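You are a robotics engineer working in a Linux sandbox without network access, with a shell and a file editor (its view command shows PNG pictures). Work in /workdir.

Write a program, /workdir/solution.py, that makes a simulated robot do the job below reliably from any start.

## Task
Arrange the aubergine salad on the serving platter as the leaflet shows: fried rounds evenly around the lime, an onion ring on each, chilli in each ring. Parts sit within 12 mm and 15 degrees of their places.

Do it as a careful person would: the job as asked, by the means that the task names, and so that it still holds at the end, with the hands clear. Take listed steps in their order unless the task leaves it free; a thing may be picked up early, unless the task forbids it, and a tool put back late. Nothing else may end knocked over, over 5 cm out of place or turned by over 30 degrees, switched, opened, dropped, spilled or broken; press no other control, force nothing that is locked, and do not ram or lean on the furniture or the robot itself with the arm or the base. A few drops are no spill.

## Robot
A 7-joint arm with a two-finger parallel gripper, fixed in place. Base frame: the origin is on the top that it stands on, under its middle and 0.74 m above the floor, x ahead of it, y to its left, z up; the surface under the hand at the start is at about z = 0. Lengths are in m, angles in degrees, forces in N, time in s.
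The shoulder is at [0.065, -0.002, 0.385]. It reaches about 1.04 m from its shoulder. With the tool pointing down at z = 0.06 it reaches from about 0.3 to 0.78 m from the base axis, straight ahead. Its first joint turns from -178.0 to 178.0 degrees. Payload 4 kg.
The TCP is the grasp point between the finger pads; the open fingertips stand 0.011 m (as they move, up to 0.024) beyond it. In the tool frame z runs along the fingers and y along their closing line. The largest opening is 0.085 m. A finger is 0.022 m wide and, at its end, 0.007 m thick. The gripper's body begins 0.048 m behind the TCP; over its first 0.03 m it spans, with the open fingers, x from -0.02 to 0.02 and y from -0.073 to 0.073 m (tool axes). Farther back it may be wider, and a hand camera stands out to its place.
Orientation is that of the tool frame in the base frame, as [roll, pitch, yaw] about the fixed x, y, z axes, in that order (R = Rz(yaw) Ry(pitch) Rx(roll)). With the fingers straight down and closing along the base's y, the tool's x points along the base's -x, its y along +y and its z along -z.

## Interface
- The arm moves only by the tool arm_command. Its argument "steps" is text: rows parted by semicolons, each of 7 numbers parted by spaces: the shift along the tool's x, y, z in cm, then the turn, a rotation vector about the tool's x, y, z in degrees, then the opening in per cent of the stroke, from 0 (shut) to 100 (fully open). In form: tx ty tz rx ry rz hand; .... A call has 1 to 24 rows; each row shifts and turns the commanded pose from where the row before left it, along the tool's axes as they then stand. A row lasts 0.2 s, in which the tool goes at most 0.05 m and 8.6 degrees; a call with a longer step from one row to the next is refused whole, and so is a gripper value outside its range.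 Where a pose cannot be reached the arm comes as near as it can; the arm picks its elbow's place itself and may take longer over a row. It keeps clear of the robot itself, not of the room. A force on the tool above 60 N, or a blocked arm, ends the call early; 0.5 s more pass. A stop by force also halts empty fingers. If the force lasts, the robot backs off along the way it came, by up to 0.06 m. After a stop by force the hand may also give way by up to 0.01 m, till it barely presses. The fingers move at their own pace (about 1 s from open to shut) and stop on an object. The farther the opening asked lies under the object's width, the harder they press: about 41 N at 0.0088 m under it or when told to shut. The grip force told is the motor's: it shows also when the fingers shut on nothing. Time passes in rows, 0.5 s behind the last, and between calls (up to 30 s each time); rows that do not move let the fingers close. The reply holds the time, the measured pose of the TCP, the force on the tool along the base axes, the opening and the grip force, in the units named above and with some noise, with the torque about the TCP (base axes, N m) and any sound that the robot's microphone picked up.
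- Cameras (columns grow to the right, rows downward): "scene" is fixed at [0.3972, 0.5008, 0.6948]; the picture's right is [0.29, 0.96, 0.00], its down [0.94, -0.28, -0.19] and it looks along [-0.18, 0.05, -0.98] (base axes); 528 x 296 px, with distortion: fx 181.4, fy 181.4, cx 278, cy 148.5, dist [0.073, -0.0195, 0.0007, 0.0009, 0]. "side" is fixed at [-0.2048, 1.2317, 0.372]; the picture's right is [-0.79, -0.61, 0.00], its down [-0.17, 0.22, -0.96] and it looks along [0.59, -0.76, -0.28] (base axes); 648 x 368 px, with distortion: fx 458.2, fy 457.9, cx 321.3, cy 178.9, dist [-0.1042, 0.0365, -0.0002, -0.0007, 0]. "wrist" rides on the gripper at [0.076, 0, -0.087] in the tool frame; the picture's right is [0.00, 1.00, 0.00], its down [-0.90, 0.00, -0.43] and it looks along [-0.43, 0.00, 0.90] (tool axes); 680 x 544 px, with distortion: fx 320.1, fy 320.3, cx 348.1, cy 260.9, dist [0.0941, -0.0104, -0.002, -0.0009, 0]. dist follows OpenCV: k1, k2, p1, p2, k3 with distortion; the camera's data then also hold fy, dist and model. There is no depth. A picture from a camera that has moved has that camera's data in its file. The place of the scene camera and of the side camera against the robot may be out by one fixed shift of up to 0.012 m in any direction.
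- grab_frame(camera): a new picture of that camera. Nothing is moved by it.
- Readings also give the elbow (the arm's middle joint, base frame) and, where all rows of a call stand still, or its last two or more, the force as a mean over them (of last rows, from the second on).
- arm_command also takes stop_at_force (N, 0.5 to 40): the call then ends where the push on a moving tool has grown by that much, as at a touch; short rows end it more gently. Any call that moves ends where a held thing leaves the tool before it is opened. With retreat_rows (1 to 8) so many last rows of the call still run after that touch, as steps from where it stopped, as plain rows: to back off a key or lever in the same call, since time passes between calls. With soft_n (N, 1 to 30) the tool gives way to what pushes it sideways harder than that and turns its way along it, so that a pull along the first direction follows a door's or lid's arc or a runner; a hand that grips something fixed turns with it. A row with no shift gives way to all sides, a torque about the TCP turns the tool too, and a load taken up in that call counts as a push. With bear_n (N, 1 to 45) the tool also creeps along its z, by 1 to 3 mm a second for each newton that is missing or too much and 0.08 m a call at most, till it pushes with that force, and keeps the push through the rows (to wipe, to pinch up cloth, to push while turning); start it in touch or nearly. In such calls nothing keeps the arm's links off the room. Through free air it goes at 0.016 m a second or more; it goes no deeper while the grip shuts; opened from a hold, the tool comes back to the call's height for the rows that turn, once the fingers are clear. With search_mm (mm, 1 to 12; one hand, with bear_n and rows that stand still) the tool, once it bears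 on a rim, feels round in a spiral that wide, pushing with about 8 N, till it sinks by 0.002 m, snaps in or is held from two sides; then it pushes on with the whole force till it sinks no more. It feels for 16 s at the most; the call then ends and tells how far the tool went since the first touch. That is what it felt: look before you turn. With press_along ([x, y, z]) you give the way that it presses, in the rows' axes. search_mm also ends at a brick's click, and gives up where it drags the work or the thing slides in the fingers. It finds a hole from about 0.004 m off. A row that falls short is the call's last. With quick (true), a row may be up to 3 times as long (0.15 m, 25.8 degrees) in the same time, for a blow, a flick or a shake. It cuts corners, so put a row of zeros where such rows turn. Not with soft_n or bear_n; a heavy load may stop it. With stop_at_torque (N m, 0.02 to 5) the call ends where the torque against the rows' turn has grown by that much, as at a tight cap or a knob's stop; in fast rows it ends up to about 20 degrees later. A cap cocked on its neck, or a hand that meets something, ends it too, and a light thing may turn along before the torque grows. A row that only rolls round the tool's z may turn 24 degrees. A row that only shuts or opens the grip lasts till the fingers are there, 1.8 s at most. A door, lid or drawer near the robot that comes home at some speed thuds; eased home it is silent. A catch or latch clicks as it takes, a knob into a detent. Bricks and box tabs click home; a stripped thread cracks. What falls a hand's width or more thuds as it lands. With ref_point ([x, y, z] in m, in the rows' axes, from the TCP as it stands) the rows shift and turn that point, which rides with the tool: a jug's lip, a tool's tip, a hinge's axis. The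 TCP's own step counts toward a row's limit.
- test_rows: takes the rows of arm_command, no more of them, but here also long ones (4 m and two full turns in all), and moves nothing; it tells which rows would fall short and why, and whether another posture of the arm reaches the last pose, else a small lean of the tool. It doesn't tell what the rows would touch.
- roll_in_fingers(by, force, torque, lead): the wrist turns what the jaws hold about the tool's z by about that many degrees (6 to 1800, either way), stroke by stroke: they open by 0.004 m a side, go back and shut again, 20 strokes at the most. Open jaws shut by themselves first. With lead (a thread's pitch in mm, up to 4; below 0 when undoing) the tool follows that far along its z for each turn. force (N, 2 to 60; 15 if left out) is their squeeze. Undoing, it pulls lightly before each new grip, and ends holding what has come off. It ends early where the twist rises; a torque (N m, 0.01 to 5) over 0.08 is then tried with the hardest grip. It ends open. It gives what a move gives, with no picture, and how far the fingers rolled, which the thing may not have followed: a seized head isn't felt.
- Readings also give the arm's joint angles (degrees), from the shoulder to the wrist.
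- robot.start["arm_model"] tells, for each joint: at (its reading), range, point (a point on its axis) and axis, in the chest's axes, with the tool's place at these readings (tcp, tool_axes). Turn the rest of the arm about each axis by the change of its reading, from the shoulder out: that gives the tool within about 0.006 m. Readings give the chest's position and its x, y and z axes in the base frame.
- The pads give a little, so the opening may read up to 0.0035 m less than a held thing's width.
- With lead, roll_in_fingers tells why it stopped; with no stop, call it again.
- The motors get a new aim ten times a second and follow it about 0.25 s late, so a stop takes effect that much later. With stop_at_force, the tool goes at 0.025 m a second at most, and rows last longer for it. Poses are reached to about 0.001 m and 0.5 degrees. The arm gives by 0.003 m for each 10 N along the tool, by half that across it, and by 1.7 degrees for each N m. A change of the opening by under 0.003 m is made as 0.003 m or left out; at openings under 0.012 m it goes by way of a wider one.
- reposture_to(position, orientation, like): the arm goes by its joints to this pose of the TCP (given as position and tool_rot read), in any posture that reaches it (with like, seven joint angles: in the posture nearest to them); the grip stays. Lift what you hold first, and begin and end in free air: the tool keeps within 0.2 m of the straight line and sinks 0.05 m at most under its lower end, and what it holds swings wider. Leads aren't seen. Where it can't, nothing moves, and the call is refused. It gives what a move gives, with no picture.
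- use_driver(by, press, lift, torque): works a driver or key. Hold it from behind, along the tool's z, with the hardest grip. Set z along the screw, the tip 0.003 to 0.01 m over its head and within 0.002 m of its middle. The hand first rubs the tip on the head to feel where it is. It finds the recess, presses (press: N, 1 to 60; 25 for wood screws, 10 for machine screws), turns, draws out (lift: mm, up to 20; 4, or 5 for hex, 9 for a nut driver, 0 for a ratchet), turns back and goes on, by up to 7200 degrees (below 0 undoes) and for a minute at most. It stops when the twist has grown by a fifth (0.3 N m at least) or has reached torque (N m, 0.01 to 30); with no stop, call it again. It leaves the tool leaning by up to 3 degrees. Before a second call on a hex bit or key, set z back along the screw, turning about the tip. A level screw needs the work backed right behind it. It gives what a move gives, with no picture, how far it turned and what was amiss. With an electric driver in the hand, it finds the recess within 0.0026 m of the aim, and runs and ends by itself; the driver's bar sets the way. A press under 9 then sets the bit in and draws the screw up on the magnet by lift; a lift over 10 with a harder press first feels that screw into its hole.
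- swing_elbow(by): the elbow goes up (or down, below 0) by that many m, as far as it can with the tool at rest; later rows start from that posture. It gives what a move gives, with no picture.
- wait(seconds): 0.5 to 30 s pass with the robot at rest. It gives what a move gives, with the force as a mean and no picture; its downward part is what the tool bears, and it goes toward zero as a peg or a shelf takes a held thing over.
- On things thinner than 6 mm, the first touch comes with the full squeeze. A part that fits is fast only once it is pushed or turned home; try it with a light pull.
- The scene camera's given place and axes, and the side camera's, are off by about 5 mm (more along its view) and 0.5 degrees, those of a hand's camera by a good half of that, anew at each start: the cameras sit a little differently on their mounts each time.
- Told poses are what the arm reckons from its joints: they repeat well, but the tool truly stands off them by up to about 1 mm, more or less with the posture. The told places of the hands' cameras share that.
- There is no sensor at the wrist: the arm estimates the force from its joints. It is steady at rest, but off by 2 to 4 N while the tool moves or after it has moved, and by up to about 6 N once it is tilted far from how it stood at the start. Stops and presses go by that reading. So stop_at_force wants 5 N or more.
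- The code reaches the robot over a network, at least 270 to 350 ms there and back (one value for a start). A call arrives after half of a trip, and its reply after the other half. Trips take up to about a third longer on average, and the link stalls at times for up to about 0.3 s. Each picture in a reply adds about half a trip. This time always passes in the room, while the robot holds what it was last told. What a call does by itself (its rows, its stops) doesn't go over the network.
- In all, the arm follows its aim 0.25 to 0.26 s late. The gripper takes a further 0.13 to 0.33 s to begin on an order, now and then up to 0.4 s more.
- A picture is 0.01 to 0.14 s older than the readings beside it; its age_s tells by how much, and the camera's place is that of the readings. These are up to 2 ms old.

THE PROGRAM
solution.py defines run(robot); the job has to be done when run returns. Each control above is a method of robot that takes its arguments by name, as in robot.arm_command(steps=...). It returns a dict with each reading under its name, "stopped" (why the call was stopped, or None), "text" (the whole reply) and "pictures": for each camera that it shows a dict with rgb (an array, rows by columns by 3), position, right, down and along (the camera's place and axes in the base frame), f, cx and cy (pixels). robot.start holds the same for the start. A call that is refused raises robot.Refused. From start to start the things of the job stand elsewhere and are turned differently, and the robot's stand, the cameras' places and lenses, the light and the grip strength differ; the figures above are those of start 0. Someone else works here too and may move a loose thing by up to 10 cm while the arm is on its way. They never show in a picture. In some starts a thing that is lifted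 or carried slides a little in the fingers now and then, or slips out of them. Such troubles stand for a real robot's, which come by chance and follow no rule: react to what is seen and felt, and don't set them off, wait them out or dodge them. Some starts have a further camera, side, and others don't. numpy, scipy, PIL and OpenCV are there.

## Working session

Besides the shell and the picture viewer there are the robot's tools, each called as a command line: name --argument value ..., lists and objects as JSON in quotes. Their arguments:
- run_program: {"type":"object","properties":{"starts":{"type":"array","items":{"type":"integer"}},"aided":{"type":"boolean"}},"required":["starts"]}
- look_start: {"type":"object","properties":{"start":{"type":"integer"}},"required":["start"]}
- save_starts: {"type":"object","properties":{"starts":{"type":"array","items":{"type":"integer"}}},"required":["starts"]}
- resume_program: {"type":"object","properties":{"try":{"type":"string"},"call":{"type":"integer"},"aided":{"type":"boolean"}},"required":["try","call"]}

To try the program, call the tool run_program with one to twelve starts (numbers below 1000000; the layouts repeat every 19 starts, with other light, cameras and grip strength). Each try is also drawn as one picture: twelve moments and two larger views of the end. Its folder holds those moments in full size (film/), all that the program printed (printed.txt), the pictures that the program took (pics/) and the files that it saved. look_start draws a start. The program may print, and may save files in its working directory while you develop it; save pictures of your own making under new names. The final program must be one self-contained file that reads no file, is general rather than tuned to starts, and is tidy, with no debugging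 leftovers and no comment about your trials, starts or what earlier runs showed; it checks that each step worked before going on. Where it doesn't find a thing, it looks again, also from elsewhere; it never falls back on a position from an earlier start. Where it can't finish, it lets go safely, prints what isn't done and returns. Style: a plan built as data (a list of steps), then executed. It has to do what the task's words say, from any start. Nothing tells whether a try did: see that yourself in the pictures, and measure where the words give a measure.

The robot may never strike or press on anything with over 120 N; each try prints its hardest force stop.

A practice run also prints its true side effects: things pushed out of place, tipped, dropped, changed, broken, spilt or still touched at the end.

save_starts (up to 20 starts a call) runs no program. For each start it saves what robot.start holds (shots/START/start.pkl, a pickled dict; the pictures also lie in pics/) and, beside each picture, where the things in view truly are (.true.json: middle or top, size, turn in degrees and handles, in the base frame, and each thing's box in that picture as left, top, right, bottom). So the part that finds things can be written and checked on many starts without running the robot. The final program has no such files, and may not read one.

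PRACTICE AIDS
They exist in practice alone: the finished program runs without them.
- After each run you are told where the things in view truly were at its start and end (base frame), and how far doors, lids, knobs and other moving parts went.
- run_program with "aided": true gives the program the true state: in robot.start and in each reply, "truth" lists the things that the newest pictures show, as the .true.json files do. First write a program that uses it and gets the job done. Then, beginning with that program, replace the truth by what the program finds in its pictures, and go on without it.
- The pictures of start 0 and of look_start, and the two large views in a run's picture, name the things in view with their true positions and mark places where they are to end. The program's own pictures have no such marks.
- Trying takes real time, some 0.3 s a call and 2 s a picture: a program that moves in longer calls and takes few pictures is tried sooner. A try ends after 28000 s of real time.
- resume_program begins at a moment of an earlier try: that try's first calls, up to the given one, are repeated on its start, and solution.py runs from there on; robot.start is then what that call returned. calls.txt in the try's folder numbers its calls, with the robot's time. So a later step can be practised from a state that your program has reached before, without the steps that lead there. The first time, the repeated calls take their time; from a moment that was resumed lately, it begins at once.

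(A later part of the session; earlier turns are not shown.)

```bash
cd /workdir && cat src/h_plan.py src/i_arm.py
```

```text
# ---------------------------------------------------------------- choosing poses for the hand

@dataclass
class Pose:
    """A pose of the TCP with the fingers closing level, or an array of such poses."""
    place: np.ndarray
    heading: np.ndarray
    lean: np.ndarray

    def __getitem__(self, index):
        return Pose(self.place[index], self.heading[index], self.lean[index])

    @property
    def axes(self):
        return tool_axes(self.heading, self.lean)

    @property
    def wrist(self):
        """The wrist's place, from the shoulder."""
        return self.place - HAND_LENGTH * self.axes[..., 2] - SHOULDER

    @property
    def twist(self):
        return wrap(self.heading - bearing(self.wrist))

    def raised(self, height):
        return Pose(self.place + np.asarray(height)[..., None] * UP, self.heading, self.lean)

    def within_reach(self):
        """The pose, drawn in toward the shoulder if the arm is too short for it."""
        level = self.wrist * [1, 1, 0]
        excess = norm(level) - np.sqrt(WRIST_RANGE[1] ** 2 - self.wrist[..., 2] ** 2)
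        return Pose(self.place - unit(level) * np.maximum(excess, 0)[..., None], self.heading, self.lean)

    def unlike(self, other):
        """By how many degrees the two hands' ways of gripping differ."""
        return np.hypot(wrap(self.heading - other.heading), self.lean - other.lean)

    def likeness(self, others):
        """About how many of the other poses are much the same, whatever their height."""
        return sum(np.exp(-(self.unlike(other) / 25) ** 2) * (apart(self.place, other.place) < 0.02) for other in others)

    def to_base(self, points):
        return points @ np.float32(np.swapaxes(self.axes, -1, -2)) + np.float32(self.place[..., None, :])

    def holding(self, held):
        """Where a piece is that is given in the tool's frame."""
        return Piece(held.kind, self.place + self.axes @ held.centre, self.axes @ held.axis)

    def held(self, piece):
        """A piece in the tool's frame."""
        return Piece(piece.kind, (piece.centre - self.place) @ self.axes, piece.axis @ self.axes)

    def strain(self):
        """How awkward the pose is for the arm with its elbow up; infinite where it is out of reach."""
        wrist = self.wrist
        span, out = norm(wrist), norm(wrist[..., :2])
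        fold = np.arccos(np.clip((span ** 2 + FOREARM ** 2 - UPPER_ARM ** 2) / (2 * span * FOREARM), -1, 1))
        pitch = (np.arctan2(wrist[..., 2], out) - fold)[..., None]
        forearm = np.cos(pitch) * towards(bearing(wrist)) + np.sin(pitch) * UP
        bend = np.degrees(np.arccos(np.clip((forearm * self.axes[..., 2]).sum(-1), -1, 1)))
        reached = (span > WRIST_RANGE[0]) & (span < WRIST_RANGE[1]) & (out > 0.24) & (bend < 110) & (abs(self.twist) < 140)
        backward = ramp(self.lean * np.cos(np.radians(self.twist)) - 90 - np.degrees(pitch[..., 0]), -15, 15)
        sideways = self.lean * np.sin(np.radians(self.twist))
        cost = ((self.twist / 80) ** 2 + 4 * ramp(abs(self.twist), 90, 140) + (sideways / 35) ** 2
                + ((self.lean - 28) / 60) ** 2 + 2 * ramp(self.lean, 45, 65)
                + ramp(span, 0.715, 0.735) + ramp(out, 0.34, 0.24) + backward)
        return np.where(reached, cost, np.inf)


class Room:
    """Tells how high the hand has to be to keep clear of a relief, with more or less to spare."""
    MARGINS = ((0.006, 0.0), (0.003, 0.7), (0.0015, 2.5))   # sideways margins, and the cost of having no more

    def __init__(self, relief, hand, failures):
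        self.hand, self.failures = hand, failures
        tall = Relief(relief.corner, relief.heights * (relief.heights > 0.045)).widened(0.006)
        self.relief = Relief(relief.corner, np.maximum(relief.heights, tall.heights))
        self.layers = [self.relief.widened(margin).heights for margin, _ in self.MARGINS]
        self.costs = np.array([[cost] for _, cost in self.MARGINS])

    def effort(self, poses):
        """The poses' strain, and more for turning the hand or for being like a pose that has failed."""
        moved = (poses.unlike(self.hand) > 6) | (apart(poses.place, self.hand.place) > 0.015)
        return poses.strain() + 0.5 * moved + 3 * poses.likeness(self.failures)

    def lifts(self, poses, narrow, wide):
        """For each margin and pose, how far the hand has to be raised to be free at these openings."""
        lifts = np.zeros((len(self.layers), len(poses.lean)))
        for lean in np.unique(poses.lean):
            points = poses[poses.lean == lean].to_base(underside(narrow, wide, lean))
            cells = self.relief.cells(points)
            lifts[:, poses.lean == lean] = [(layer[cells] - points[..., 2]).max(-1) for layer in self.layers]
        return np.maximum(lifts + CLEARANCE, 0)


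@dataclass
class Choice:
    """A pose chosen for taking or putting a piece; false where there is none."""
    cost: float = np.inf
    pose: Pose = None
    opening: float = STROKE

    def __bool__(self):
        return bool(np.isfinite(self.cost))

    def __lt__(self, other):
        return self.cost < other.cost


@dataclass
class Goal:
    """Where a piece may be set down: places for the middle of its underside, each with a cost."""
    places: np.ndarray
    costs: np.ndarray
    final: bool


LEANS = sorted(np.arange(-35.0, 66, 5), key=lambda lean: abs(lean - 35))
HEADINGS = np.arange(0.0, 360, 10)


def combinations(*ranges):
    return [values.ravel() for values in np.meshgrid(*ranges, indexing="ij")]


def cheapest(costs, poses, lifts, openings):
    margin, index = np.unravel_index(costs.argmin(), costs.shape)
    return Choice(costs[margin, index], poses[index].raised(lifts[margin, index]), openings[index])


def grip_cost(piece, poses):
    """How poorly the pads would bear on the piece."""
    kind, axes = piece.kind, poses.axes
    flank = (piece.centre + np.linspace(*kind.flank, 12)[:, None] * piece.axis - poses.place[..., None, :]) @ axes
    inside = np.minimum(FINGER_WIDTH / 2 - abs(flank[..., 0]), fingertip(kind.width) - flank[..., 2])
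    contact = ramp(inside, 0, 0.0025).mean(-1) * np.ptp(kind.flank)
    askew = np.degrees(np.arcsin(np.clip(abs(axes[..., 1] @ piece.axis), 0, 1)))
    if kind is CHILLI:
        askew = np.minimum(askew, 100 - askew)
    return np.where((contact > 0.0025) & (askew < 45), (0.005 / (contact + 1e-6)) ** 2 + (askew / 10) ** 2, np.inf)


def choose_take(piece, room, lean, headings, bound):
    """The best way to take a piece with this lean."""
    kind, tip = piece.kind, fingertip(piece.kind.width)
    heading, along, depth = combinations(headings, np.linspace(-0.014, 0.014, 9), kind.depths)
    place = piece.centre + np.mean(kind.flank) * piece.axis
    corner = tip * np.cos(np.radians(lean)) + FINGER_WIDTH / 2 * abs(np.sin(np.radians(lean)))
    axes = tool_axes(heading, lean)
    offset = (along[:, None] * axes[..., 0] + tip * axes[..., 2]) * [1, 1, 0]
    poses = Pose(place - offset, heading, np.full_like(heading, lean)).raised(corner - depth)
    costs = room.effort(poses) + 0.1 * (along / 0.01) ** 2
    usable = costs + grip_cost(piece, poses) < bound
    if not usable.any():
        return Choice()
    poses, costs, choices = poses[usable], costs[usable], []
    for gap, gap_cost in ((0.012, 0), (0.006, 1.2)):
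        lifts = room.lifts(poses, kind.width, kind.width + gap)
        total = costs + gap_cost + room.costs + [grip_cost(piece, poses.raised(lift)) for lift in lifts]
        choices.append(cheapest(total, poses, lifts, np.full(len(costs), kind.width + gap)))
    return min(choices)


def squared_up(held):
    """A piece in the tool's frame, once the pads have centred it and turned it square to them."""
    lengthwise = abs(held.axis[1]) > 0.75
    return Piece(held.kind, held.centre * [1, 0, 1], unit(held.axis * ([0, 1, 0] if lengthwise else [1, 0, 1])))


def choose_put(held, goal, room, bound=np.inf):
    """The best way to set down a held piece. Off the platter it may also be laid ready to be stood up."""
    kind = held.kind
    index, heading, lean = combinations(np.arange(len(goal.places)), HEADINGS, LEANS)
    heading = heading + bearing(goal.places - SHOULDER)[index]
    axes = tool_axes(heading, lean)
    axis, body = axes @ held.axis, held.to_base(revolve(kind.outline))
    place = goal.places[index] - axes @ held.centre * [1, 1, 0]
    poses = Pose(place, heading, lean).raised(0.001 - (axes[:, 2] @ body.T).min(1))
    tilt = np.degrees(np.arccos(np.clip(abs(axis[:, 2]) if kind.two_sided else axis[:, 2], -1, 1)))
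    if goal.final:
        askew = np.where(tilt < 0.4 * kind.topples, (7 * tilt / kind.topples) ** 2, np.inf)
    else:
        crosswise = wrap(bearing(axis) - bearing(place - SHOULDER), 180)
        laid = np.where(abs(tilt - 90) < 10, 12 + (crosswise / 20) ** 2 + ((tilt - 90) / 5) ** 2, np.inf)
        askew = np.where(tilt < kind.topples, (4.5 * tilt / kind.topples) ** 2, laid)
    costs = goal.costs[index] + room.effort(poses) + askew
    usable = np.flatnonzero(costs < bound)
    usable = usable[np.argsort(costs[usable])[:250]]
    if not len(usable):
        return Choice()
    poses, opening = poses[usable], kind.width + RELEASE_GAP
    drops = room.lifts(poses, kind.width, opening)
    total = costs[usable] + room.costs + np.where(drops < 0.011, (drops / 0.0035) ** 2, np.inf)
    return cheapest(total, poses, drops, np.full(len(usable), opening))


def choose_transfer(piece, goal, room, bound=np.inf):
    """The best way to take a piece such that it can be put at the goal, with the cost of both."""
    best = Choice()
    headings = HEADINGS + bearing(piece.axis if piece.tilt > 1 else piece.centre - SHOULDER)
    sides = np.split(headings - 90, 2) if piece.tilt > 1 else [headings]
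    for lean, side in product(LEANS, sides):
        take = choose_take(piece, room, lean, side, bound)
        if take.cost < bound:
            put = choose_put(squared_up(take.pose.held(piece)), goal, room, bound - take.cost)
            best = min(best, replace(take, cost=take.cost + put.cost))
            bound = min(bound, best.cost)
    return best


def spare_places(kind, board, relief):
    """A goal of a few bare places within easy reach, on the board if there is room."""
    x, y = combinations(np.arange(-0.3, 0.11, 0.01), np.arange(-0.12, 0.15, 0.01))
    places = board.to_base(np.column_stack([x, y, 0 * x]))
    places[:, 2] = relief.at(places)
    around = level_grid((0, 0), 0.08, 0.004, 0).reshape(-1, 3)
    rise = relief.at(places[:, None] + around) - places[:, 2:]
    even, free = (np.where(bump > 0.002, norm(around), 0.08).min(1) for bump in (abs(rise), rise))
    costs = ((0.08 - free) / 0.03) ** 2 + ((apart(places, SHOULDER) - 0.5) / 0.08) ** 2 + 1.5 * (places[:, 2] == 0)
    chosen = []
    for index in np.argsort(costs + 100 * (even < kind.radius + 0.015)):
        if len(chosen) < 4 and all(apart(places[index], places[chosen]) > 0.06):
            chosen.append(index)
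    return Goal(places[chosen], costs[chosen], final=False)


def viewpoints(place, relief, failures, twist, last=None):
    """Two poses that show a place from different sides; the second may be given."""
    heading, lean, distance = combinations(bearing(place - SHOULDER) + np.arange(-90, 91, 15),
                                           np.arange(0.0, 56, 5), (0.2, 0.24, 0.29, 0.36))
    axes = tool_axes(heading, lean)
    sight = axes @ unit(CAMERA_AXES @ [0, 0.2, -1])
    poses = Pose(place + distance[:, None] * sight - axes @ CAMERA_PLACE, heading, lean)
    hand = poses.to_base(hand_points(STROKE, STROKE)[::7])
    ray = place + np.arange(0.04, 0.3, 0.005)[:, None, None] * sight
    crowded = (relief.at(hand) + 0.03 > hand[..., 2]).any(1)
    blind = (relief.at(ray) > ray[..., 2]).any(0)
    costs = (poses.strain() + ((poses.twist - twist) / 50) ** 2 + 12 * (1 - sight[:, 2]) + 10 * distance
             + 1000 * crowded + 5 * blind + 3 * poses.likeness(failures))
    last = last or poses[costs.argmin()]
    other_sight = unit(last.place + last.axes @ CAMERA_PLACE - place)
    spread = np.degrees(np.arccos(np.clip(sight @ other_sight, -1, 1)))
    return poses[(costs + 8 * ramp(spread, 28, 0)).argmin()], last


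def route(start, end, relief, points):
    """Poses from above the start to above the end, no higher than the hand needs to clear the relief."""
    def blend(first, second):
        return np.linspace(first, second, 60)

    way, lean = blend(bearing(start.wrist), bearing(end.wrist)), blend(start.lean, end.lean)
    heading = way + blend(start.twist, end.twist)
    place = SHOULDER + blend(norm(start.wrist[:2]), norm(end.wrist[:2]))[:, None] * towards(way)
    poses = Pose((place + HAND_LENGTH * tool_axes(heading, lean)[..., 2]) * [1, 1, 0], heading, lean)
    heights = blend(start.place[2], end.place[2])
    for _ in range(2):
        hand = poses.raised(heights).within_reach().to_base(points)
        heights = heights + np.maximum((relief.at(hand) - hand[..., 2]).max(1) + 0.015, 0)
        heights = np.minimum(np.maximum.accumulate(heights), np.maximum.accumulate(heights[::-1])[::-1])
        if heights.max() > 0.6:
            return None
    return poses.raised(heights).within_reach()


# ---------------------------------------------------------------- moving the arm

class Snag(Exception):
    """Something didn't go as planned, and may be tried again. If a pose was at fault, it is given."""

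    def __init__(self, reason, pose=None):
        super().__init__(reason)
        self.pose = pose


class Stuck(Exception):
    """The job can't go on."""


class Arm:
    def __init__(self, robot):
        self.robot, self.reading, self.opening = robot, robot.start, STROKE

    @property
    def place(self):
        return np.array(self.reading["position"], float)

    @property
    def turn(self):
        return Rotation.from_euler("xyz", self.reading["tool_rot"], degrees=True)

    @property
    def pose(self):
        _, closing, pointing = self.turn.as_matrix().T
        ahead = unit(np.cross(UP, closing))
        return Pose(self.place, bearing(ahead), np.degrees(np.arctan2(pointing @ ahead, -pointing[2])))

    @property
    def grips(self):
        return self.reading["finger_force"] > 1

    @property
    def wound(self):
        """Whether the elbow has swung out, or the wrist has turned far toward its stops."""
        return np.any(np.abs(self.reading["joint angles"][2::2]) > (70, 100, 150))

    def send(self, rows, **stops):
        """Runs rows of shifts and turns; tells whether they ran to their end."""
        for first in range(0, len(rows), 24):
            steps = "; ".join(" ".join(f"{value:.4f}" for value in (*row, 100 * self.opening / STROKE))
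                              for row in rows[first:first + 24])
            self.reading = self.robot.arm_command(steps=steps, **stops)
            if self.reading["stopped"]:
                return False
        return True

    def follow(self, legs, **stops):
        """Moves along legs (places, tool axes, longest stride), easing in and out of each."""
        place, turn, rows = self.place, self.turn, []
        for places, axes, stride in legs:
            places = np.vstack([place, places])
            turns = Rotation.from_matrix(np.vstack([turn.as_matrix(), axes.reshape(-1, 3)]).reshape(-1, 3, 3))
            angles = np.degrees((turns[:-1].inv() * turns[1:]).magnitude())
            effort = np.r_[0, np.cumsum(np.maximum(norm(np.diff(places, axis=0)) / stride, angles / 7) + 1e-6)]
            paces = np.r_[0.5, np.ones(int(effort[-1])), 0.5]
            marks = np.minimum(np.cumsum(paces) / paces.sum(), 1) * effort[-1]
            for mark, next_turn in zip(marks, Slerp(effort, turns)(marks)):
                next_place = np.array([np.interp(mark, effort, column) for column in places.T])
                rows.append([*100 * turn.inv().apply(next_place - place), *(turn.inv() * next_turn).as_rotvec(degrees=True)])
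                place, turn = next_place, next_turn
        return self.send(rows + [np.zeros(6)], **stops)

    def move(self, pose, stride=0.015, **stops):
        return self.follow([(pose.place, pose.axes, stride)], **stops)

    def lower(self, pose):
        """Goes straight down to a pose, unless a touch is felt twice on the way. Gives the height that is left."""
        gripped = self.grips
        for force in (6, 7):
            if self.place[2] - pose.place[2] > 0.002 and self.grips == gripped:
                over = pose.raised(self.place[2] - pose.place[2]).within_reach()
                self.follow([(over.place, over.axes, 0.005), (pose.place, pose.axes, 0.004)], stop_at_force=force)
        return self.place[2] - pose.place[2]

    def set_opening(self, opening):
        if opening != self.opening:
            self.opening = opening
            self.send(np.zeros((2, 6)))

    def grip(self, opening):
        """Shuts to an opening, and little by little more until the pads bear."""
        for tighter in np.arange(0, 0.004, 0.0007):
            self.set_opening(opening - tighter)
            if self.reading["finger_force"] > GRIP_FORCE and not self.reading["stopped"]:
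                return

    def is_at(self, pose):
        return norm(self.place - pose.place) < 0.005 and self.pose.unlike(pose) < 3

    def reposture(self, way):
        """Takes a posture with the elbow up and the camera outward, facing this way; tells whether it could."""
        with suppress(self.robot.Refused):
            self.reading = self.robot.reposture_to(
                position=at_height(SHOULDER + 0.42 * towards(way), 0.38).tolist(),
                orientation=Rotation.from_matrix(tool_axes(way, 15)).as_euler("xyz", degrees=True).tolist(),
                like=[float(way), 5, 0, 105, 0, 55, 0])
            return True
        return False

    def go_home(self, way):
        """Rises, draws in and takes the home posture. If need be it straightens the wrist, which then unwinds on the spot."""
        here, axes = bearing(self.place - SHOULDER), self.turn.as_matrix()
        drawn_in = at_height(SHOULDER + 0.45 * towards(here), 0.4)
        self.follow([(at_height(self.place, max(self.place[2], 0.2)), axes, 0.03), (drawn_in, axes, 0.04)])
        if not self.reposture(way):
            straighten, _ = Rotation.align_vectors([tool_axes(here, 50)[:, 2]], [self.turn.as_matrix()[:, 2]])
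            self.follow([(drawn_in, (straighten * self.turn).as_matrix(), 0.04)])
            self.reading = self.robot.swing_elbow(by=0.4)
            self.reposture(here)
```

```bash
cd /workdir && cat src/j_job.py
```

```text
# ---------------------------------------------------------------- the job

@dataclass(frozen=True)
class Step:
    """One piece to be placed, at a radius and an angle in the platter's frame."""
    kind: Kind
    radius: float = 0.0
    angle: float = 0.0

    def __str__(self):
        return f"{self.kind.name} " + (f"at {self.angle} degrees" if self.radius else "in the middle")

    def place(self, platter):
        return platter.to_base(self.radius * towards(self.angle))


def make_plan(platter):
    """The leaflet's steps in its order; each layer goes from the far side to the near one."""
    circle_steps = [Step(ROUND, CIRCLE_RADIUS, angle) for angle in CIRCLE_ANGLES]
    circle_steps.sort(key=lambda step: -apart(step.place(platter), SHOULDER))
    return [Step(LIME)] + [replace(step, kind=kind) for kind in (ROUND, RING, CHILLI) for step in circle_steps]


class Job:
    def __init__(self, robot):
        self.robot, self.arm = robot, Arm(robot)
        self.mount, self.gains = np.zeros(6), LAMPLIGHT_GAINS
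        self.fixtures, self.bare = None, Relief.flat(SHOULDER, 0.1)
        self.plan, self.pieces, self.held = [], [], None
        self.failures, self.surveys, self.unfound, self.done = [], 0, 0, set()

    # ---- what is known

    @property
    def holding(self):
        return self.held is not None and self.arm.grips

    def relief(self, without=None):
        return self.bare.with_pieces(piece for piece in self.pieces if piece is not without)

    def room(self, without=None):
        return Room(self.relief(without), self.arm.pose, self.failures)

    def piece_for(self, step):
        """The piece that sits as the step asks, or None."""
        seat = PLATTER_PROFILE[1][0]
        if step.kind in LIES_ON:
            if not self.piece_for(replace(step, kind=LIES_ON[step.kind])):
                return None
            seat += 2 * ROUND.half_height
        place = at_height(step.place(self.fixtures.platter), seat + step.kind.half_height)
        return next((piece for piece in self.pieces if piece.kind is step.kind and piece.tilt < TILT_TOLERANCE
                     and norm(piece.centre - place) < TOLERANCE), None)

    def undone(self):
        return [step for step in self.plan if not self.piece_for(step)]

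    def goal(self, step, kind, without=None):
        """Where the step wants its piece; with no step, places to set a piece aside."""
        if step is None:
            return spare_places(kind, self.fixtures.board, self.relief(without))
        place = at_height(step.place(self.fixtures.platter), PLATTER_PROFILE[1][0])
        shifts = np.zeros((1, 3))
        if kind is ROUND:
            shifts = np.array([[0], [0.003]]) * towards(self.fixtures.platter.yaw + step.angle)
        elif kind in LIES_ON:
            base = self.piece_for(replace(step, kind=LIES_ON[kind]))
            if not base:
                raise Snag(f"the {LIES_ON[kind].name} under it has moved")
            place = at_height(base.centre + 0.3 * (place - base.centre), place[2] + 2 * ROUND.half_height)
        return Goal(place + shifts, norm(shifts) / 0.003, final=True)

    # ---- looking

    def picture(self):
        opening = self.arm.reading["grip_width"]
        view = View(self.robot.grab_frame(camera="wrist")["pictures"]["wrist"], opening, self.mount, self.gains)
        if self.fixtures:
            self.fixtures.mask(view)
        return view

    def picture_from(self, pose):
        self.travel(pose)
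        return self.picture()

    def find_board(self):
        """The board's rough spot, from the first pictures or else from a look around."""
        pictures = self.robot.start["pictures"]
        views = [View(pictures["scene"]), View(pictures["wrist"], self.arm.reading["grip_width"])]
        for way in (None, 0, 45, 90, -45, -90):
            if way is not None:
                self.arm.go_home(way)
                views = views[-2:] + [self.picture_from(Pose(at_height(SHOULDER + 0.5 * towards(way), 0.4), way, 30))]
            board = spot_board(views)
            press = board and find_press(views, board)
            if press:
                return turned_to(board, bearing(press.centre - board.centre) + 75)
        raise Stuck("the cutting board can't be found")

    def survey(self, board):
        """Maps the whole counter. Every other survey looks from other places."""
        if self.surveys == MOST_SURVEYS:
            raise Stuck("not every piece can be found")
        spread, sense = ((1, 1), (1.3, -1))[self.surveys % 2]
        self.surveys += 1
        pictures = []
        for (x, y, z), twist in SURVEY:
            offset = board.to_base([x * spread, y * spread, 0]) - SHOULDER
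            way, out = bearing(offset), max(norm(offset[:2]), 0.38)
            heading, lean = way + sense * twist, 25 if abs(twist) < 45 and out > 0.44 else 12
            camera = at_height(SHOULDER + out * towards(way), z)
            self.travel(Pose(camera - tool_axes(heading, lean) @ CAMERA_PLACE, heading, lean))
            self.arm.set_opening(STROKE)
            pictures.append(self.robot.grab_frame(camera="wrist")["pictures"]["wrist"])
        views = [View(picture, STROKE, self.mount, self.gains) for picture in pictures]
        board = turned_to(spot_board(views) or board, board.yaw)
        self.gains = white_balance(views, board)
        views = [View(picture, STROKE, self.mount, self.gains) for picture in pictures]
        platter = find_platter(views, board.centre, 0.45)
        if platter is None:
            return self.survey(board)
        self.mount, board, platter = calibrate(views, board, platter)
        views = [View(picture, STROKE, self.mount, self.gains) for picture in pictures]
        press, leaflets = find_press(views, board), find_leaflets(views, board)
        if not press or len(leaflets) < 2:
            return self.survey(board)
        self.fixtures = Fixtures(board, Spot(platter, platter_yaw(views, platter)), press, find_basket(views, board), leaflets)
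        self.bare = self.fixtures.relief()
        for view in views:
            self.fixtures.mask(view)
        self.pieces = Search(views, self.bare, board.centre, 0.56, []).run(self.pieces)
        self.unfound = len(missing_kinds(self.pieces))

    def platter_shift(self, views):
        centre = refind_platter(views, self.fixtures.platter.centre)
        return np.inf if centre is None else apart(centre, self.fixtures.platter.centre)

    def update(self, views, place, reach=0.13):
        """Replaces what is known of the pieces near a place by what the views show."""
        def shown(piece):
            return apart(piece.centre, place) < reach - 0.01 and any(
                patch.in_sight > 0.9 for patch in patches_of(piece, views, ()))

        expected = [piece for piece in self.pieces if shown(piece)]
        known = [piece for piece in self.pieces if piece not in expected]
        self.pieces = Search(views, self.bare, place, reach, known).run(expected)

    def views_of(self, place, twist=0):
        first, second = viewpoints(place, self.relief().widened(0.015), self.failures, twist)
        self.travel(first)
        self.arm.set_opening(STROKE)
        return [self.picture(), self.picture_from(second)]

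    def look_at_platter(self, twist=0):
        views = self.views_of(self.fixtures.platter.centre + 0.03 * UP, twist)
        if self.platter_shift(views) > 0.002:
            centre = find_platter(views, self.fixtures.platter.centre, 0.15)
            if centre is None or apart(centre, self.fixtures.platter.centre) > 0.015:
                return self.survey(self.fixtures.board)
            self.fixtures.platter = Spot(centre, platter_yaw(views, centre))
            self.bare = self.fixtures.relief()
        self.update(views, self.fixtures.platter.centre)

    # ---- handling

    def travel(self, end):
        """Moves over everything on the counter to a pose."""
        arm, aim, end = self.arm, end, end.within_reach()
        if arm.wound and not self.held and arm.pose.unlike(end) > 45:
            self.go_home()
        points = hand_points(arm.opening, arm.opening)[::3]
        if self.held:
            points = np.vstack([points, self.held.to_base(revolve(self.held.kind.outline))])
        relief = self.relief()
        way = route(arm.pose, end, relief.widened(0.015), points) or route(arm.pose, end, relief.widened(0.005), points)
        if way is None:
            raise Snag("there is no free way", aim)
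        legs = [(way.place, way.axes, 0.035)]
        if way.place[0, 2] > arm.place[2] + 0.003:
            legs.insert(0, (way.place[0], way.axes[0], 0.02))
        if way.place[-1, 2] > end.place[2] + 0.0005:
            legs.append((end.place, end.axes, 0.02))
        if not arm.follow(legs) or not (arm.is_at(end) or arm.move(end)):
            raise Snag(arm.reading["stopped"], None if self.held and not arm.grips else aim)
        if not arm.is_at(end):
            raise Snag("the arm fell short", aim)

    def check_grip(self):
        """Looks how the held piece sits in the fingers, and gives that view."""
        if not self.holding:
            raise Snag("nothing is between the fingers")
        view, pose = self.picture(), self.arm.pose
        self.held = pose.held(fit_held(pose.holding(self.held), view, pose.axes[:, 1]))
        return view

    def take(self, piece, step, choice):
        arm = self.arm
        hover = choice.pose.raised(HOVER)
        aside, _ = viewpoints(piece.centre, self.relief().widened(0.015), self.failures, hover.twist, hover)
        views = [self.picture_from(aside)]
        arm.set_opening(choice.opening)
        views.append(self.picture_from(hover))
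        self.update(views, piece.centre)
        piece = next((seen for seen in self.pieces if seen.kind is piece.kind and apart(seen.centre, piece.centre) < 0.006), None)
        if not piece or any(patch.overlap(piece) < 0.2 for patch in patches_of(piece, views[1:], ())):
            raise Snag("the piece isn't where it was")
        choice = choose_transfer(piece, self.goal(step, piece.kind, piece), self.room(piece))
        if not choice:
            raise Snag("the piece can't be taken as planned")
        self.hover_over(choice.pose)
        arm.set_opening(choice.opening)
        reached = arm.lower(choice.pose) < 0.003
        if reached:
            arm.grip(piece.kind.width - piece.kind.squeeze)
        if reached and arm.grips:
            self.held = squared_up(arm.pose.held(piece))
            self.pieces.remove(piece)
        else:
            arm.set_opening(choice.opening)
        arm.move(choice.pose.raised(HOVER).within_reach(), 0.008)
        if not self.holding:
            raise Snag("the piece didn't come up", choice.pose)
        self.check_grip()

    def hover_over(self, pose):
        """Goes to just above a pose, unless the hand is there; tells whether it was."""
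        there = apart(self.arm.place, pose.place) < 0.007 and self.arm.pose.unlike(pose) < 7
        if not there:
            self.travel(pose.raised(HOVER))
        return there

    def put(self, step):
        arm = self.arm
        for _ in range(4):
            choice = choose_put(self.held, self.goal(step, self.held.kind), self.room())
            if not choice:
                raise Snag("the piece can't be put down as it is held")
            if self.hover_over(choice.pose):
                break
            view = self.check_grip()
            if step and self.platter_shift([view]) > 0.004:
                raise Snag("the platter isn't where it was", choice.pose)
        reached = arm.lower(choice.pose) < (0.007 if step else 0.02)
        if reached or not arm.grips:
            arm.set_opening(choice.opening)
            self.pieces.append(arm.pose.holding(self.held))
            self.held = None
        arm.move(choice.pose.raised(HOVER).within_reach(), 0.008)
        if not reached:
            raise Snag("the piece didn't get down to its place", choice.pose)

    # ---- working through the plan

    def covered(self, piece):
        return any(other.centre[2] > piece.centre[2] + 0.004
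                   and apart(other.centre, piece.centre) < other.kind.radius + piece.kind.radius - 0.004
                   for other in self.pieces)

    def best_move(self, pieces, step, bound=np.inf):
        """The cheapest transfer of one of the pieces to the step's place, or aside if there is no step."""
        best, best_piece = Choice(), None
        for piece in pieces:
            choice = choose_transfer(piece, self.goal(step, piece.kind, piece), self.room(piece), min(bound, best.cost))
            if choice.cost < min(bound, best.cost):
                best, best_piece = choice, piece
        return best_piece, step, best

    def next_move(self, step):
        """The move that best serves a step. Stray pieces on the platter go first."""
        placed = [self.piece_for(other) for other in self.plan]
        loose = [piece for piece in self.pieces if piece not in placed]
        strays = [piece for piece in loose if apart(piece.centre, self.fixtures.platter.centre) < 0.11]
        wanted = strays or [piece for piece in loose if piece.kind is step.kind]
        free = [piece for piece in wanted if not self.covered(piece)]
        direct = self.best_move([piece for piece in free if piece.kind is step.kind and len(strays) < 2], step)
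        bound = direct[2].cost - 4
        if 0 < bound < np.inf:
            spare = self.goal(None, step.kind).places[0] + step.kind.half_height * UP
            bound -= self.best_move([Piece(step.kind, spare)], step)[2].cost
        aside = self.best_move(free, None, bound)
        if aside[2] or direct[2]:
            return aside if aside[2] else direct
        return self.best_move([piece for piece in self.pieces if piece not in wanted and not self.covered(piece) and any(
            apart(piece.centre, other.centre) < piece.kind.radius + other.kind.radius + 0.012 for other in wanted)], None)

    def advance(self, step):
        """Makes one move for a step, and looks at what came of it."""
        piece, step, choice = self.next_move(step)
        if not choice:
            return self.survey(self.fixtures.board)
        self.take(piece, step, choice)
        self.put(step)
        if step is None:
            place = self.pieces[-1].centre
            self.update(self.views_of(place), place)
        else:
            self.done.add(step)
        self.look_at_platter()

    def recover(self):
        """Sets aside what is still held, then looks at what may have changed."""
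        place = at_height(self.arm.place, 0.02)
        self.set_aside()
        self.held = None
        self.update(self.views_of(place), place)
        self.look_at_platter()

    def take_stock(self):
        """Looks again, from other sides, if a step seems to have come undone or a piece to be gone."""
        for twist in (45, -45):
            if self.done.intersection(self.undone()):
                self.look_at_platter(twist)
        if len(missing_kinds(self.pieces)) > self.unfound:
            self.survey(self.fixtures.board)
            self.look_at_platter()
        self.done = set(self.plan).difference(self.undone())

    def execute(self):
        snagged = False
        for _ in range(MOST_MOVES):
            try:
                if snagged:
                    self.recover()
                    snagged = False
                self.take_stock()
                if not self.undone():
                    return
                self.advance(self.undone()[0])
            except Snag as snag:
                print(f"Trying again: {snag}.")
                if snag.pose:
                    self.failures.append(snag.pose)
                if snagged:
                    self.go_home()
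                snagged = True
        raise Stuck("too many moves have failed")

    # ---- ending

    def set_aside(self):
        if self.holding:
            self.put(None)

    def let_go(self):
        """Lowers what is held till it touches, wherever the hand is, and opens the fingers."""
        if self.holding:
            self.arm.lower(self.arm.pose.raised(-self.arm.place[2]))
            self.arm.set_opening(self.held.kind.width + RELEASE_GAP)
        self.held = None

    def go_home(self):
        self.arm.go_home(bearing(self.arm.place - SHOULDER))

    def withdraw(self):
        for action in (self.set_aside, self.let_go, self.go_home):
            with suppress(Snag, self.robot.Refused):
                action()


def run(robot):
    job = Job(robot)
    try:
        board = job.find_board()
        job.arm.go_home(bearing(board.centre - SHOULDER))
        job.survey(board)
        job.plan = make_plan(job.fixtures.platter)
        job.execute()
        print("The salad is arranged.")
    except (Stuck, Snag, robot.Refused) as trouble:
        print(f"Stopping: {trouble}. Not done: {', '.join(map(str, job.undone())) or 'the whole salad'}.")
    job.withdraw()
```

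```bash
cd /workdir && for f in dev/debug.py dev/induce.py dev/ed.py dev/t.sh dev/replay.py dev/lg.sh dev/bench.sh dev/bench.py dev/st.py dev/virt.py dev/sum.py; do echo "=== $f"; cat $f; done
```

```text
=== dev/debug.py


# ======== development wrappers (not part of the final file)
import pickle, time, traceback, functools
np.set_printoptions(precision=2, suppress=True, linewidth=220)
LOG = []; SNAPS = []; UPD = []; HELD = []
def log(*a): LOG.append(' '.join(str(x) for x in a))
def P(j, p):
    if p is None: return 'None'
    b = j.fixtures.board
    return f"{p.kind.name.split()[0]}{np.round(b.to_own(p.centre) * 1000).astype(int).tolist()}t{p.tilt:.0f}"
def PO(p): return f"lean {p.lean:.0f} tw {p.twist:.0f} z {p.place[2] * 1000:.1f}"
def wrapm(cls, name, after=None, before=None):
    f = getattr(cls, name)
    @functools.wraps(f)
    def g(self, *a, **k):
        if before: before(self, *a, **k)
        r = f(self, *a, **k)
        if after: after(self, r, *a, **k)
        return r
    setattr(cls, name, g)
class Spy:
    def __init__(s, robot): s._r = robot; s.start = robot.start; s.Refused = robot.Refused; s.n = 0
    def __getattr__(s, n):
        f = getattr(s._r, n)
        def g(**k):
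            s.n += 1; r = f(**k)
            if n == 'grab_frame':
                p = dict(r['pictures'][k['camera']]); r['pictures'][k['camera']]['idx'] = len(SNAPS)
                p['rgb'] = cv2.imencode('.jpg', p['rgb'][..., ::-1], [1, 97, cv2.IMWRITE_JPEG_SAMPLING_FACTOR, cv2.IMWRITE_JPEG_SAMPLING_FACTOR_444])[1]
                SNAPS.append(dict(pic=p, truth=r.get('truth'), reading={k: v for k, v in JOB[0].arm.reading.items() if k in ('position', 'tool_rot', 'grip_width')}, call=s.n))
            elif r.get('stopped') or r.get('sound'): log('    !!', s.n, n, r.get('stopped'), r.get('sound'), r.get('contact_force'))
            return r
        return g
JOB = []; DBG = []
_fit_piece = fit_piece
def fit_piece(piece, patches, ground):
    p = _fit_piece(piece, patches, ground); p.dbg = [misfit(p, patches)], [q.overlap(p) for q in patches]; return p
_fit_held = fit_held
def fit_held(piece, view, closing):
    p = _fit_held(piece, view, closing)
    DBG.append((np.degrees(np.arccos(min(1, abs(p.axis @ piece.axis)))), overlap(p, [Patch(view, p)]), 1000 * norm(p.centre - piece.centre))); return p
wrapm(Arm, 'go_home', None, lambda a, way: log('    HOME', np.round(a.reading['joint angles']).astype(int).tolist()))
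wrapm(Job, '__init__', lambda j, r, *a: JOB.append(j))
wrapm(View, '__init__', lambda v, r, pic, *a, **k: setattr(v, 'idx', pic.get('idx')))
def state(j):
    F = j.fixtures; sp = lambda s: s and (s.centre, s.yaw)
    return dict(mount=j.mount, gains=j.gains, fix=[sp(F.board), sp(F.platter), sp(F.press), sp(F.basket), [sp(l) for l in F.leaflets]], pieces=[(KINDS.index(p.kind), p.centre, p.axis) for p in j.pieces])
def surveyed(j, r, b):
    UPD.append(dict(views=list(range(len(SNAPS) - 8, len(SNAPS))), place=j.fixtures.board.centre, reach=.56, **state(j)))
    log(f'SURVEY u{len(UPD) - 1} pics..{len(SNAPS) - 1}', [sum(p.kind is k for p in j.pieces) for k in KINDS], 'platter r %.3f' % apart(j.fixtures.platter.centre, SHOULDER), [P(j, p) for p in j.pieces if p.tilt > 5])
wrapm(Job, 'survey', surveyed)
wrapm(Job, 'next_move', lambda j, r, step: log(f'[{j.robot.n} t{j.arm.reading["time_s"]:.0f}] {step}:', P(j, r[0]), 'direct' if r[1] else 'ASIDE', f'cost {r[2].cost:.1f}', PO(r[2].pose) if r[2] else ''))
def upd0(j, *a, **k): j._old = list(j.pieces)
def upd1(j, r, views, place, reach=.13):
    UPD.append(dict(views=[v.idx for v in views], place=place, reach=reach, **state(j)))
    same = lambda p, q: p.kind is q.kind and norm(p.centre - q.centre) < .003 and abs(p.axis @ q.axis) > .98
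    gone = [P(j, p) for p in j._old if not any(same(p, q) for q in j.pieces)]; new = [P(j, p) + str(np.round(p.dbg[0][:3], 2)) + str(np.round(p.dbg[1], 2)) for p in j.pieces if not any(same(p, q) for q in j._old)]
    if gone or new: log(f'    u{len(UPD) - 1}', [v.idx for v in views], 'gone', *gone, 'new', *new)
wrapm(Job, 'update', upd1, upd0)
wrapm(Job, 'check_grip', lambda j, r: log(f'    held p{r.idx}', np.round(DBG[-1], 2), 'w %.1f F %.1f' % (j.arm.reading['grip_width'] * 1000, j.arm.reading['finger_force'])))
wrapm(Job, 'check_grip', None, lambda j: j.held and j.arm.grips and HELD.append((len(SNAPS), KINDS.index(j.held.kind), j.held.centre, j.held.axis)))
wrapm(Job, 'platter_shift', lambda j, r, v: r > .002 and log('    platter shift', [x.idx for x in v], round(r * 1000, 1) if r < 9 else r))
wrapm(Arm, 'lower', lambda a, r, pose: log('    lower', PO(pose), 'err', np.round((a.place - pose.place) * 1000, 1), 'F', a.reading['contact_force']))
wrapm(Arm, 'set_opening', lambda a, r, o: a.reading['finger_force'] > .6 and log('    held grip', round(o * 1000, 1), a.reading['grip_width'], a.reading['finger_force']))
_run = run; _print = print
def print(*a): log('>>', *a)
def run(robot):
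    t0 = time.process_time()
    try: _run(Spy(robot))
    except Exception: log(traceback.format_exc())
    j = JOB[0]
    log('END robot time', j.arm.reading['time_s'], 'cpu', round(time.process_time() - t0), 'pics', len(SNAPS))
    open('log.txt', 'w').write('\n'.join(LOG) + '\n'); pickle.dump(dict(snaps=SNAPS, upd=UPD, held=HELD), open('dbg.pkl', 'wb'))
    _print('\n'.join(l[:200] for l in LOG if l.startswith(('>>', 'END', 'Trace')))[-700:])
=== dev/induce.py

# ======== induced drops over the platter (tests of the recovery only)
_put = Job.put; DROPS = {}
def put(self, step):
    if not DROPS:
        DROPS['rng'] = np.random.default_rng(int(abs(self.robot.start['position'][0]) * 1e4)); g = DROPS['rng']
        DROPS['at'] = {int(g.integers(3, 6)), int(g.integers(8, 11)), int(g.integers(11, 14)), int(g.integers(14, 16))} | ({0} if g.random() < .4 else set())
    g = DROPS['rng']
    if step and self.plan.index(step) in DROPS['at']:
        DROPS['at'].discard(self.plan.index(step))
        c = choose_put(self.held, self.goal(step, self.held.kind), self.room())
        if c:
            to = self.fixtures.platter.centre + np.sqrt(g.random()) * .075 * towards(g.random() * 360)
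            self.travel(Pose(at_height(c.pose.place + to - step.place(self.fixtures.platter), c.pose.place[2] + HOVER), c.pose.heading, c.pose.lean))
            o = self.arm.opening; self.arm.set_opening(o + .012); self.arm.set_opening(o)
            raise Snag('DROP ' + self.held.kind.name)
    return _put(self, step)
Job.put = put
=== dev/ed.py
import re
def sub(f,a,b,n=1):
    t=open(f).read();assert t.count(a)>=1,(f,a);assert n!=1 or t.count(a)==1,(f,a,t.count(a));open(f,'w').write(t.replace(a,b))
def between(f,a,b,new):
    t=open(f).read();i=t.index(a);j=t.index(b,i) if b else len(t);open(f,'w').write(t[:i]+new+t[j:])
A,B,C,D,E,F,G,H,I,J=('/workdir/src/'+x for x in('a_head.py','b_geom.py','c_hand.py','d_view.py','e_fixtures.py','f_relief.py','g_pieces.py','h_plan.py','i_arm.py','j_job.py'))
=== dev/t.sh
#!/bin/bash
cd /workdir; f=out/t_$$.py; (cat src/*.py dev/replay.py; cat) > $f; OMP_NUM_THREADS=1 python -u $f; rm $f
=== dev/replay.py

import pickle,time,glob,sys,os
np.set_printoptions(precision=2,suppress=True,linewidth=200)
def kind_of(t):
    return {'lime half':LIME,'fried aubergine round':ROUND,'red onion ring':RING,'green chilli piece':CHILLI}.get(t['name'])
class Run:
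    def __init__(s,d):
        s.name=d;D=pickle.load(open(f'runs/{d}/dbg.pkl','rb'));s.snaps=D['snaps'];s.upd=D['upd'];s.held=D.get('held',[])
    def state(s,i):
        u=[u for u in s.upd if u['views'][0]<=i] or s.upd[:1]
        return u[-1]
    def fix(s,u):
        sp=lambda x:x and Spot(*x);f=u['fix']
        return Fixtures(*map(sp,f[:4]),[sp(l) for l in f[4]])
    def pic(s,i):
        p=dict(s.snaps[i]['pic']);p['rgb']=cv2.imdecode(p['rgb'],1)[...,::-1];return p
    def view(s,i):
        u=s.state(i);v=View(s.pic(i),s.snaps[i]['reading']['grip_width'],u['mount'],u['gains']);s.fix(u).mask(v);return v
    def pieces(s,u): return [Piece(KINDS[k],c,a) for k,c,a in u['pieces']]
    def truth(s,ids): return list({tuple(t['centre']):t for i in ids for t in s.snaps[i]['truth'] or [] if kind_of(t)}.values())
    def show(s,i,pieces=(),tint=None):
        v=s.view(i);im=np.ascontiguousarray(np.uint8(np.clip(v.rgb*v.gains,0,255))[...,::-1])
        if tint: im=np.ascontiguousarray(np.uint8(np.dstack([v.tints[t] for t in tint])))
        im[cv2.morphologyEx(v.clear,cv2.MORPH_GRADIENT,np.ones((2,2)))>0]=(255,255,0)
        for p in pieces:
            for c in v.project(p.to_base(drawing_circles(p.kind)))[[4,-1]]: cv2.polylines(im,[np.int32(c*8)],True,(255,0,0),1,cv2.LINE_AA,3)
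        cv2.putText(im,f'{s.name} {i}',(5,20),0,.6,(0,255,255),2);return im
def sheet(ims,n=3,f='out/a.png',k=1):
    ims=list(ims)
    while len(ims)%n: ims.append(ims[0]*0)
    cv2.imwrite(f,cv2.resize(np.vstack([np.hstack(ims[i:i+n]) for i in range(0,len(ims),n)]),None,fx=k,fy=k,interpolation=cv2.INTER_AREA))
def crop(r,i,pieces,c,R=.1,n=380,tint=None):
    im=r.show(i,pieces,tint);v=r.view(i);p=v.project(c);s=v.lens[0,0]*R/norm(c-v.place)
    M=np.array([[n/2/s,0,n/2-p[0]*n/2/s],[0,n/2/s,n/2-p[1]*n/2/s]]);o=cv2.warpAffine(im,M,(n,n),flags=cv2.INTER_CUBIC);cv2.putText(o,f'{r.name[4:]} p{i}',(3,15),0,.5,(0,0,255),2);return o
=== dev/lg.sh
#!/bin/bash
# prints only the moves of a run in which something unusual happened
python - "$@" <<'P'
import sys,re
for d in sys.argv[1:]:
    t=open(f'/workdir/runs/{d}/log.txt').read();print('==',d)
    for b in re.split(r'\n(?=\[\d+ t)',t)[1:]:
        L=b.split('\n');ups=[l for l in L if l.startswith('    u')]
        cnt=lambda l:[len(re.findall(r'[a-z]\[',x)) for x in l.split(' new')]
        if 'ASIDE' in b or '!!' in b or 'Trying' in b or 'SURVEY' in b or 'Stopping' in b or 'Trace' in b or 'HOME' in b and '>> The s' not in b or any(len(set(cnt(l)))>1 for l in ups):
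            last=''
            for l in L:
                if l.startswith(('    held','END','>> The s')) or not l or ('joints' in l and 'joints' in last):continue
                last=l;l=re.sub(r'\[[ 0-9.]+\]\[[ 0-9.]+\]','',l);l=re.sub(r'; the commanded.*?(None|\[)',r' \1',l).replace('the force on the tool changed by as much as was asked','touch').replace('arm_command ','')
                if l.startswith('    lower'):l=l.split(' err')[0]
                print(l[:170].replace('    ',' ').replace(', ',','))
P
=== dev/bench.sh
#!/bin/bash
cd /workdir
cat dev/bench.py dev/bench1.py | RUNS="017_start19 017_start20 017_start21 017_start22 016_start18 016_start36 016_start9" dev/t.sh > out/b1.txt 2>&1 &
cat dev/bench.py dev/bench1.py | RUNS="017_start26 017_start29 017_start30 017_start35 016_start24 016_start14" dev/t.sh > out/b2.txt 2>&1; wait; cat out/b1.txt out/b2.txt
=== dev/bench.py
def compare(found,T,place,reach,views):
    """errors of a fit against the truth"""
    out=[];used=set();E=[]
    for p in found:
        if apart(p.centre,place)>reach-.015 or not any(q.in_sight>.9 for q in patches_of(p,views,())):continue
        c=[(norm(p.centre-t['centre']),i) for i,t in enumerate(T) if kind_of(t) is p.kind and i not in used]
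        d,i=min(c) if c else (1,0)
        if d>.02:
            if p.kind is not CHILLI or len(T)<14: out.append(f'EXTRA {p.kind.name[:5]} t{p.tilt:.0f}')
            continue
        used.add(i);tt=T[i]['tilt'];tt=min(tt,180-tt) if p.kind.two_sided else tt;E.append(d)
        if d>.0055 or abs(tt-p.tilt)>11 or abs(p.centre[2]-T[i]['centre'][2])>.0035: out.append(f"{p.kind.name[:5]} d{d*1000:.0f} dz{(p.centre[2]-T[i]['centre'][2])*1000:.0f} t{p.tilt:.0f}/{tt}")
    for i,t in enumerate(T):
        q=Piece(kind_of(t),np.array(t['centre']))
        if i not in used and apart(q.centre,place)<reach-.025 and sum(x.in_sight>.97 for x in patches_of(q,views,()))>1: out.append(f"MISS {q.kind.name[:5]} z{t['centre'][2]*1000:.0f} t{t['tilt']}")
    return out,E
def odd(T,F):
    o=[]
    for t in T:
        k=kind_of(t);z=t['centre'][2]-k.half_height
        if 5<t['tilt']<175 or min(abs(z-h) for h in ((0,.006,.012)+((.021,) if k in LIES_ON else ())))>.0015:o.append((k.name,*np.round(t['centre'],2)))
    return o
def cases(runs,per=3,every=9):
    for d in runs:
        r=Run(d);seen={}
        for n,u in enumerate(r.upd):
            if u['reach']>.2 or n==0:continue
            T=r.truth(u['views']);o=odd([t for t in T if apart(np.array(t['centre']),u['place'])<.1],None)
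            if any(seen.get(k,0)<per for k in o) or (n%every==0 and n<70):
                for k in o:seen[k]=seen.get(k,0)+1
                yield r,n,u,T
=== dev/st.py
S={}
for r,n,u,T in cases(os.environ['RUNS'].split(),4,7):
    views=[r.view(i) for i in u['views']];P=r.pieces(u)
    for kind in (ROUND,RING,CHILLI):
        c=[p for p in P if p.kind.tint==kind.tint and p.kind is not CHILLI and apart(p.centre,u['place'])<.12]
        tr=lambda p:sum(kind_of(t).tint==kind.tint and apart(np.array(t['centre']),p.centre)<.02 for t in T)>1
        for p in sorted(c,key=lambda p:-tr(p))[:2]:
            pa=patches_of(p,views,[q for q in P if q is not p],1.)
            if len(pa)>1:
                sh,pair=fit_stack(kind,p,pa);m=misfit(p,pa)
                e=[round(1000*min(norm(q.centre-t['centre']) for t in T if kind_of(t) is q.kind)) for q in pair]+[round(pair[1].tilt)] if tr(p) else ''
                S.setdefault((kind.name,tr(p)),[]).append((round(float(sh),2),round(float(m*(1-sh)),3),f'{r.name[9:]}u{n}{e}'))
for k,v in sorted(S.items()):print(k,len(v),*sorted(v)[:5])
=== dev/virt.py
H0=Pose(UP,0.,0.)
def desc(c): 
    return f"cost {c.cost:.1f} lean {c.pose.lean:.0f} tw {c.pose.twist:.0f} op {c.opening*1000:.0f}" if c else 'NONE'
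def virt(F,P,verbose=True):
    bare=F.relief();pl=F.platter
    slots=sorted([pl.to_base(CIRCLE_RADIUS*towards(float(a))) for a in CIRCLE_ANGLES],key=lambda p:-apart(p,SHOULDER))
    steps=[(LIME,pl.centre,.006)]+[(k,p,z) for k,z in((ROUND,.006),(RING,.021),(CHILLI,.021)) for p in slots]
    done=[];line=''
    for kind,place,z in steps:
        for it in range(4):
            out=unit(place-pl.centre) if kind is ROUND else np.zeros(3);sh=np.array([0,.003]) if kind is ROUND else np.zeros(1)
            goal=Goal(at_height(place,z)+sh[:,None]*out,(sh/.003)**2,True)
            best,bp=Choice(),None
            for p in [p for p in P if p.kind is kind]:
                room=Room(bare.with_pieces([q for q in P+done if q is not p]),H0,[])
                c=choose_transfer(p,goal,room,best.cost)
                if c<best:best,bp,br=c,p,room
            direct=best.cost
            if best.cost>11 and it==0 or not best:
                best=Choice()
                for p in [p for p in P if p.kind is kind]:
                    rel=bare.with_pieces([q for q in P+done if q is not p]);room=Room(rel,H0,[]);g=spare_places(kind,F.board,rel)
                    c=choose_transfer(p,g,room,best.cost)
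                    if c<best:best,bp,br,goal=c,p,room,g
            if not best: print('  STUCK',kind.name,[(F.board.to_own(p.centre),p.tilt) for p in P if p.kind is kind]);break
            held=squared_up(best.pose.held(bp));put=choose_put(held,goal,br);q=put.pose.holding(held)
            rel=bare.with_pieces([q for q in P+done if q is not bp]);drop=(q.centre-q.settled(rel).centre)[2]
            line+=f' {kind.name[0]}{best.cost:.1f}/{best.pose.lean:.0f}'+('' if goal.final else '*')
            if verbose and (best.cost>7 or not goal.final):print('  ',kind.name,'final' if goal.final else f'STAGE({direct:.1f})',F.board.to_own(bp.centre),'tilt %.0f'%bp.tilt,desc(best),'grip %.1f'%grip_cost(bp,best.pose),'| put',desc(put),'drop %.1f tilt %.0f'%(drop*1000,q.tilt))
            P.remove(bp);q=q.moved(0)
            if q.tilt<kind.topples:q=Piece(kind,q.centre)
            (done if goal.final else P).append(q.settled(rel))
            if goal.final:break
    print(line)
=== dev/sum.py
import pickle,json,glob,numpy as np,cv2
from collections import Counter
for s in range(19):
    d=pickle.load(open(f'shots/{s}/start.pkl','rb'))
    th={}
    for f in glob.glob(f'shots/{s}/pics/*.true.json'):
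        for t in json.load(open(f))['things']:
            th[(t['name'],tuple(t['centre']))]=t
    print('==',s,d['position'],d['tool_rot'],d['joint angles'],d['chest position'],list(d['pictures']),dict(Counter(k[0] for k in th)))
    print('  scene',d['pictures']['scene']['position'],d['pictures']['scene']['f'],d['pictures']['wrist']['f'],d['pictures']['wrist']['rgb'].shape)
    for k in sorted(th):
        t=th[k]; print('    ',t['name'][:12],t['centre'],t['size'],t['yaw'],t['tilt'],t['foot_top_z'])
```

```bash
cd /workdir && sed -i 's/key=lambda p:-tr(p)/key=lambda p:not tr(p)/' dev/st.py && (cat dev/bench.py dev/st.py | RUNS="017_start35 017_start21 016_start18" timeout 550 dev/t.sh > out/s1.txt 2>&1 &  cat dev/bench.py dev/st.py | RUNS="017_start22 017_start26 017_start19" timeout 550 dev/t.sh > out/s2.txt 2>&1; wait); cat out/s1.txt out/s2.txt
```

```text
('chilli piece', np.False_) 19 (0.86, 0.046, '35u10') (0.89, 0.031, '35u14') (0.9, 0.028, '35u11') (0.9, 0.03, '35u12') (1.1, -0.029, '35u13')
('chilli piece', np.True_) 4 (0.54, 0.073, '35u33[1, 2, 0]') (0.6, 0.057, '35u36[1, 1, 0]') (0.61, 0.058, '35u38[1, 1, 0]') (0.64, 0.055, '35u34[1, 2, 0]')
('fried round', np.False_) 46 (1.67, -0.08, '35u34') (1.84, -0.074, '21u31') (1.96, -0.087, '35u12') (2.05, -0.085, '21u29') (2.16, -0.097, '35u38')
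('fried round', np.True_) 1 (0.42, 0.084, '35u12[1, 6, 0]')
('onion ring', np.False_) 24 (1.21, -0.204, '35u28') (1.23, -0.25, '35u28') (1.3, -0.266, '35u26') (1.39, -0.335, '21u28') (1.41, -0.338, '35u26')
('onion ring', np.True_) 3 (0.3, 1.168, '21u28[1, 0, 0]') (0.32, 0.974, '21u29[1, 1, 0]') (0.33, 0.992, '21u31[1, 1, 0]')
('chilli piece', np.False_) 28 (0.78, 0.084, '19u29') (0.78, 0.11, '19u28') (0.81, 0.09, '19u30') (1.44, -0.051, '19u49') (1.5, -0.063, '26u37')
('fried round', np.False_) 62 (1.21, -0.009, '22u7') (1.82, -0.075, '26u49') (1.95, -0.1, '19u56') (1.96, -0.183, '22u12') (1.96, -0.071, '19u30')
('fried round', np.True_) 3 (0.25, 0.153, '22u12[1, 1, 0]') (0.37, 0.103, '22u15[1, 1, 0]') (0.4, 0.098, '22u13[1, 1, 0]')
('onion ring', np.False_) 49 (1.28, -0.279, '26u30') (1.33, -0.297, '26u36') (1.39, -0.246, '19u30') (1.42, -0.354, '19u28') (1.42, -0.32, '19u63')
```

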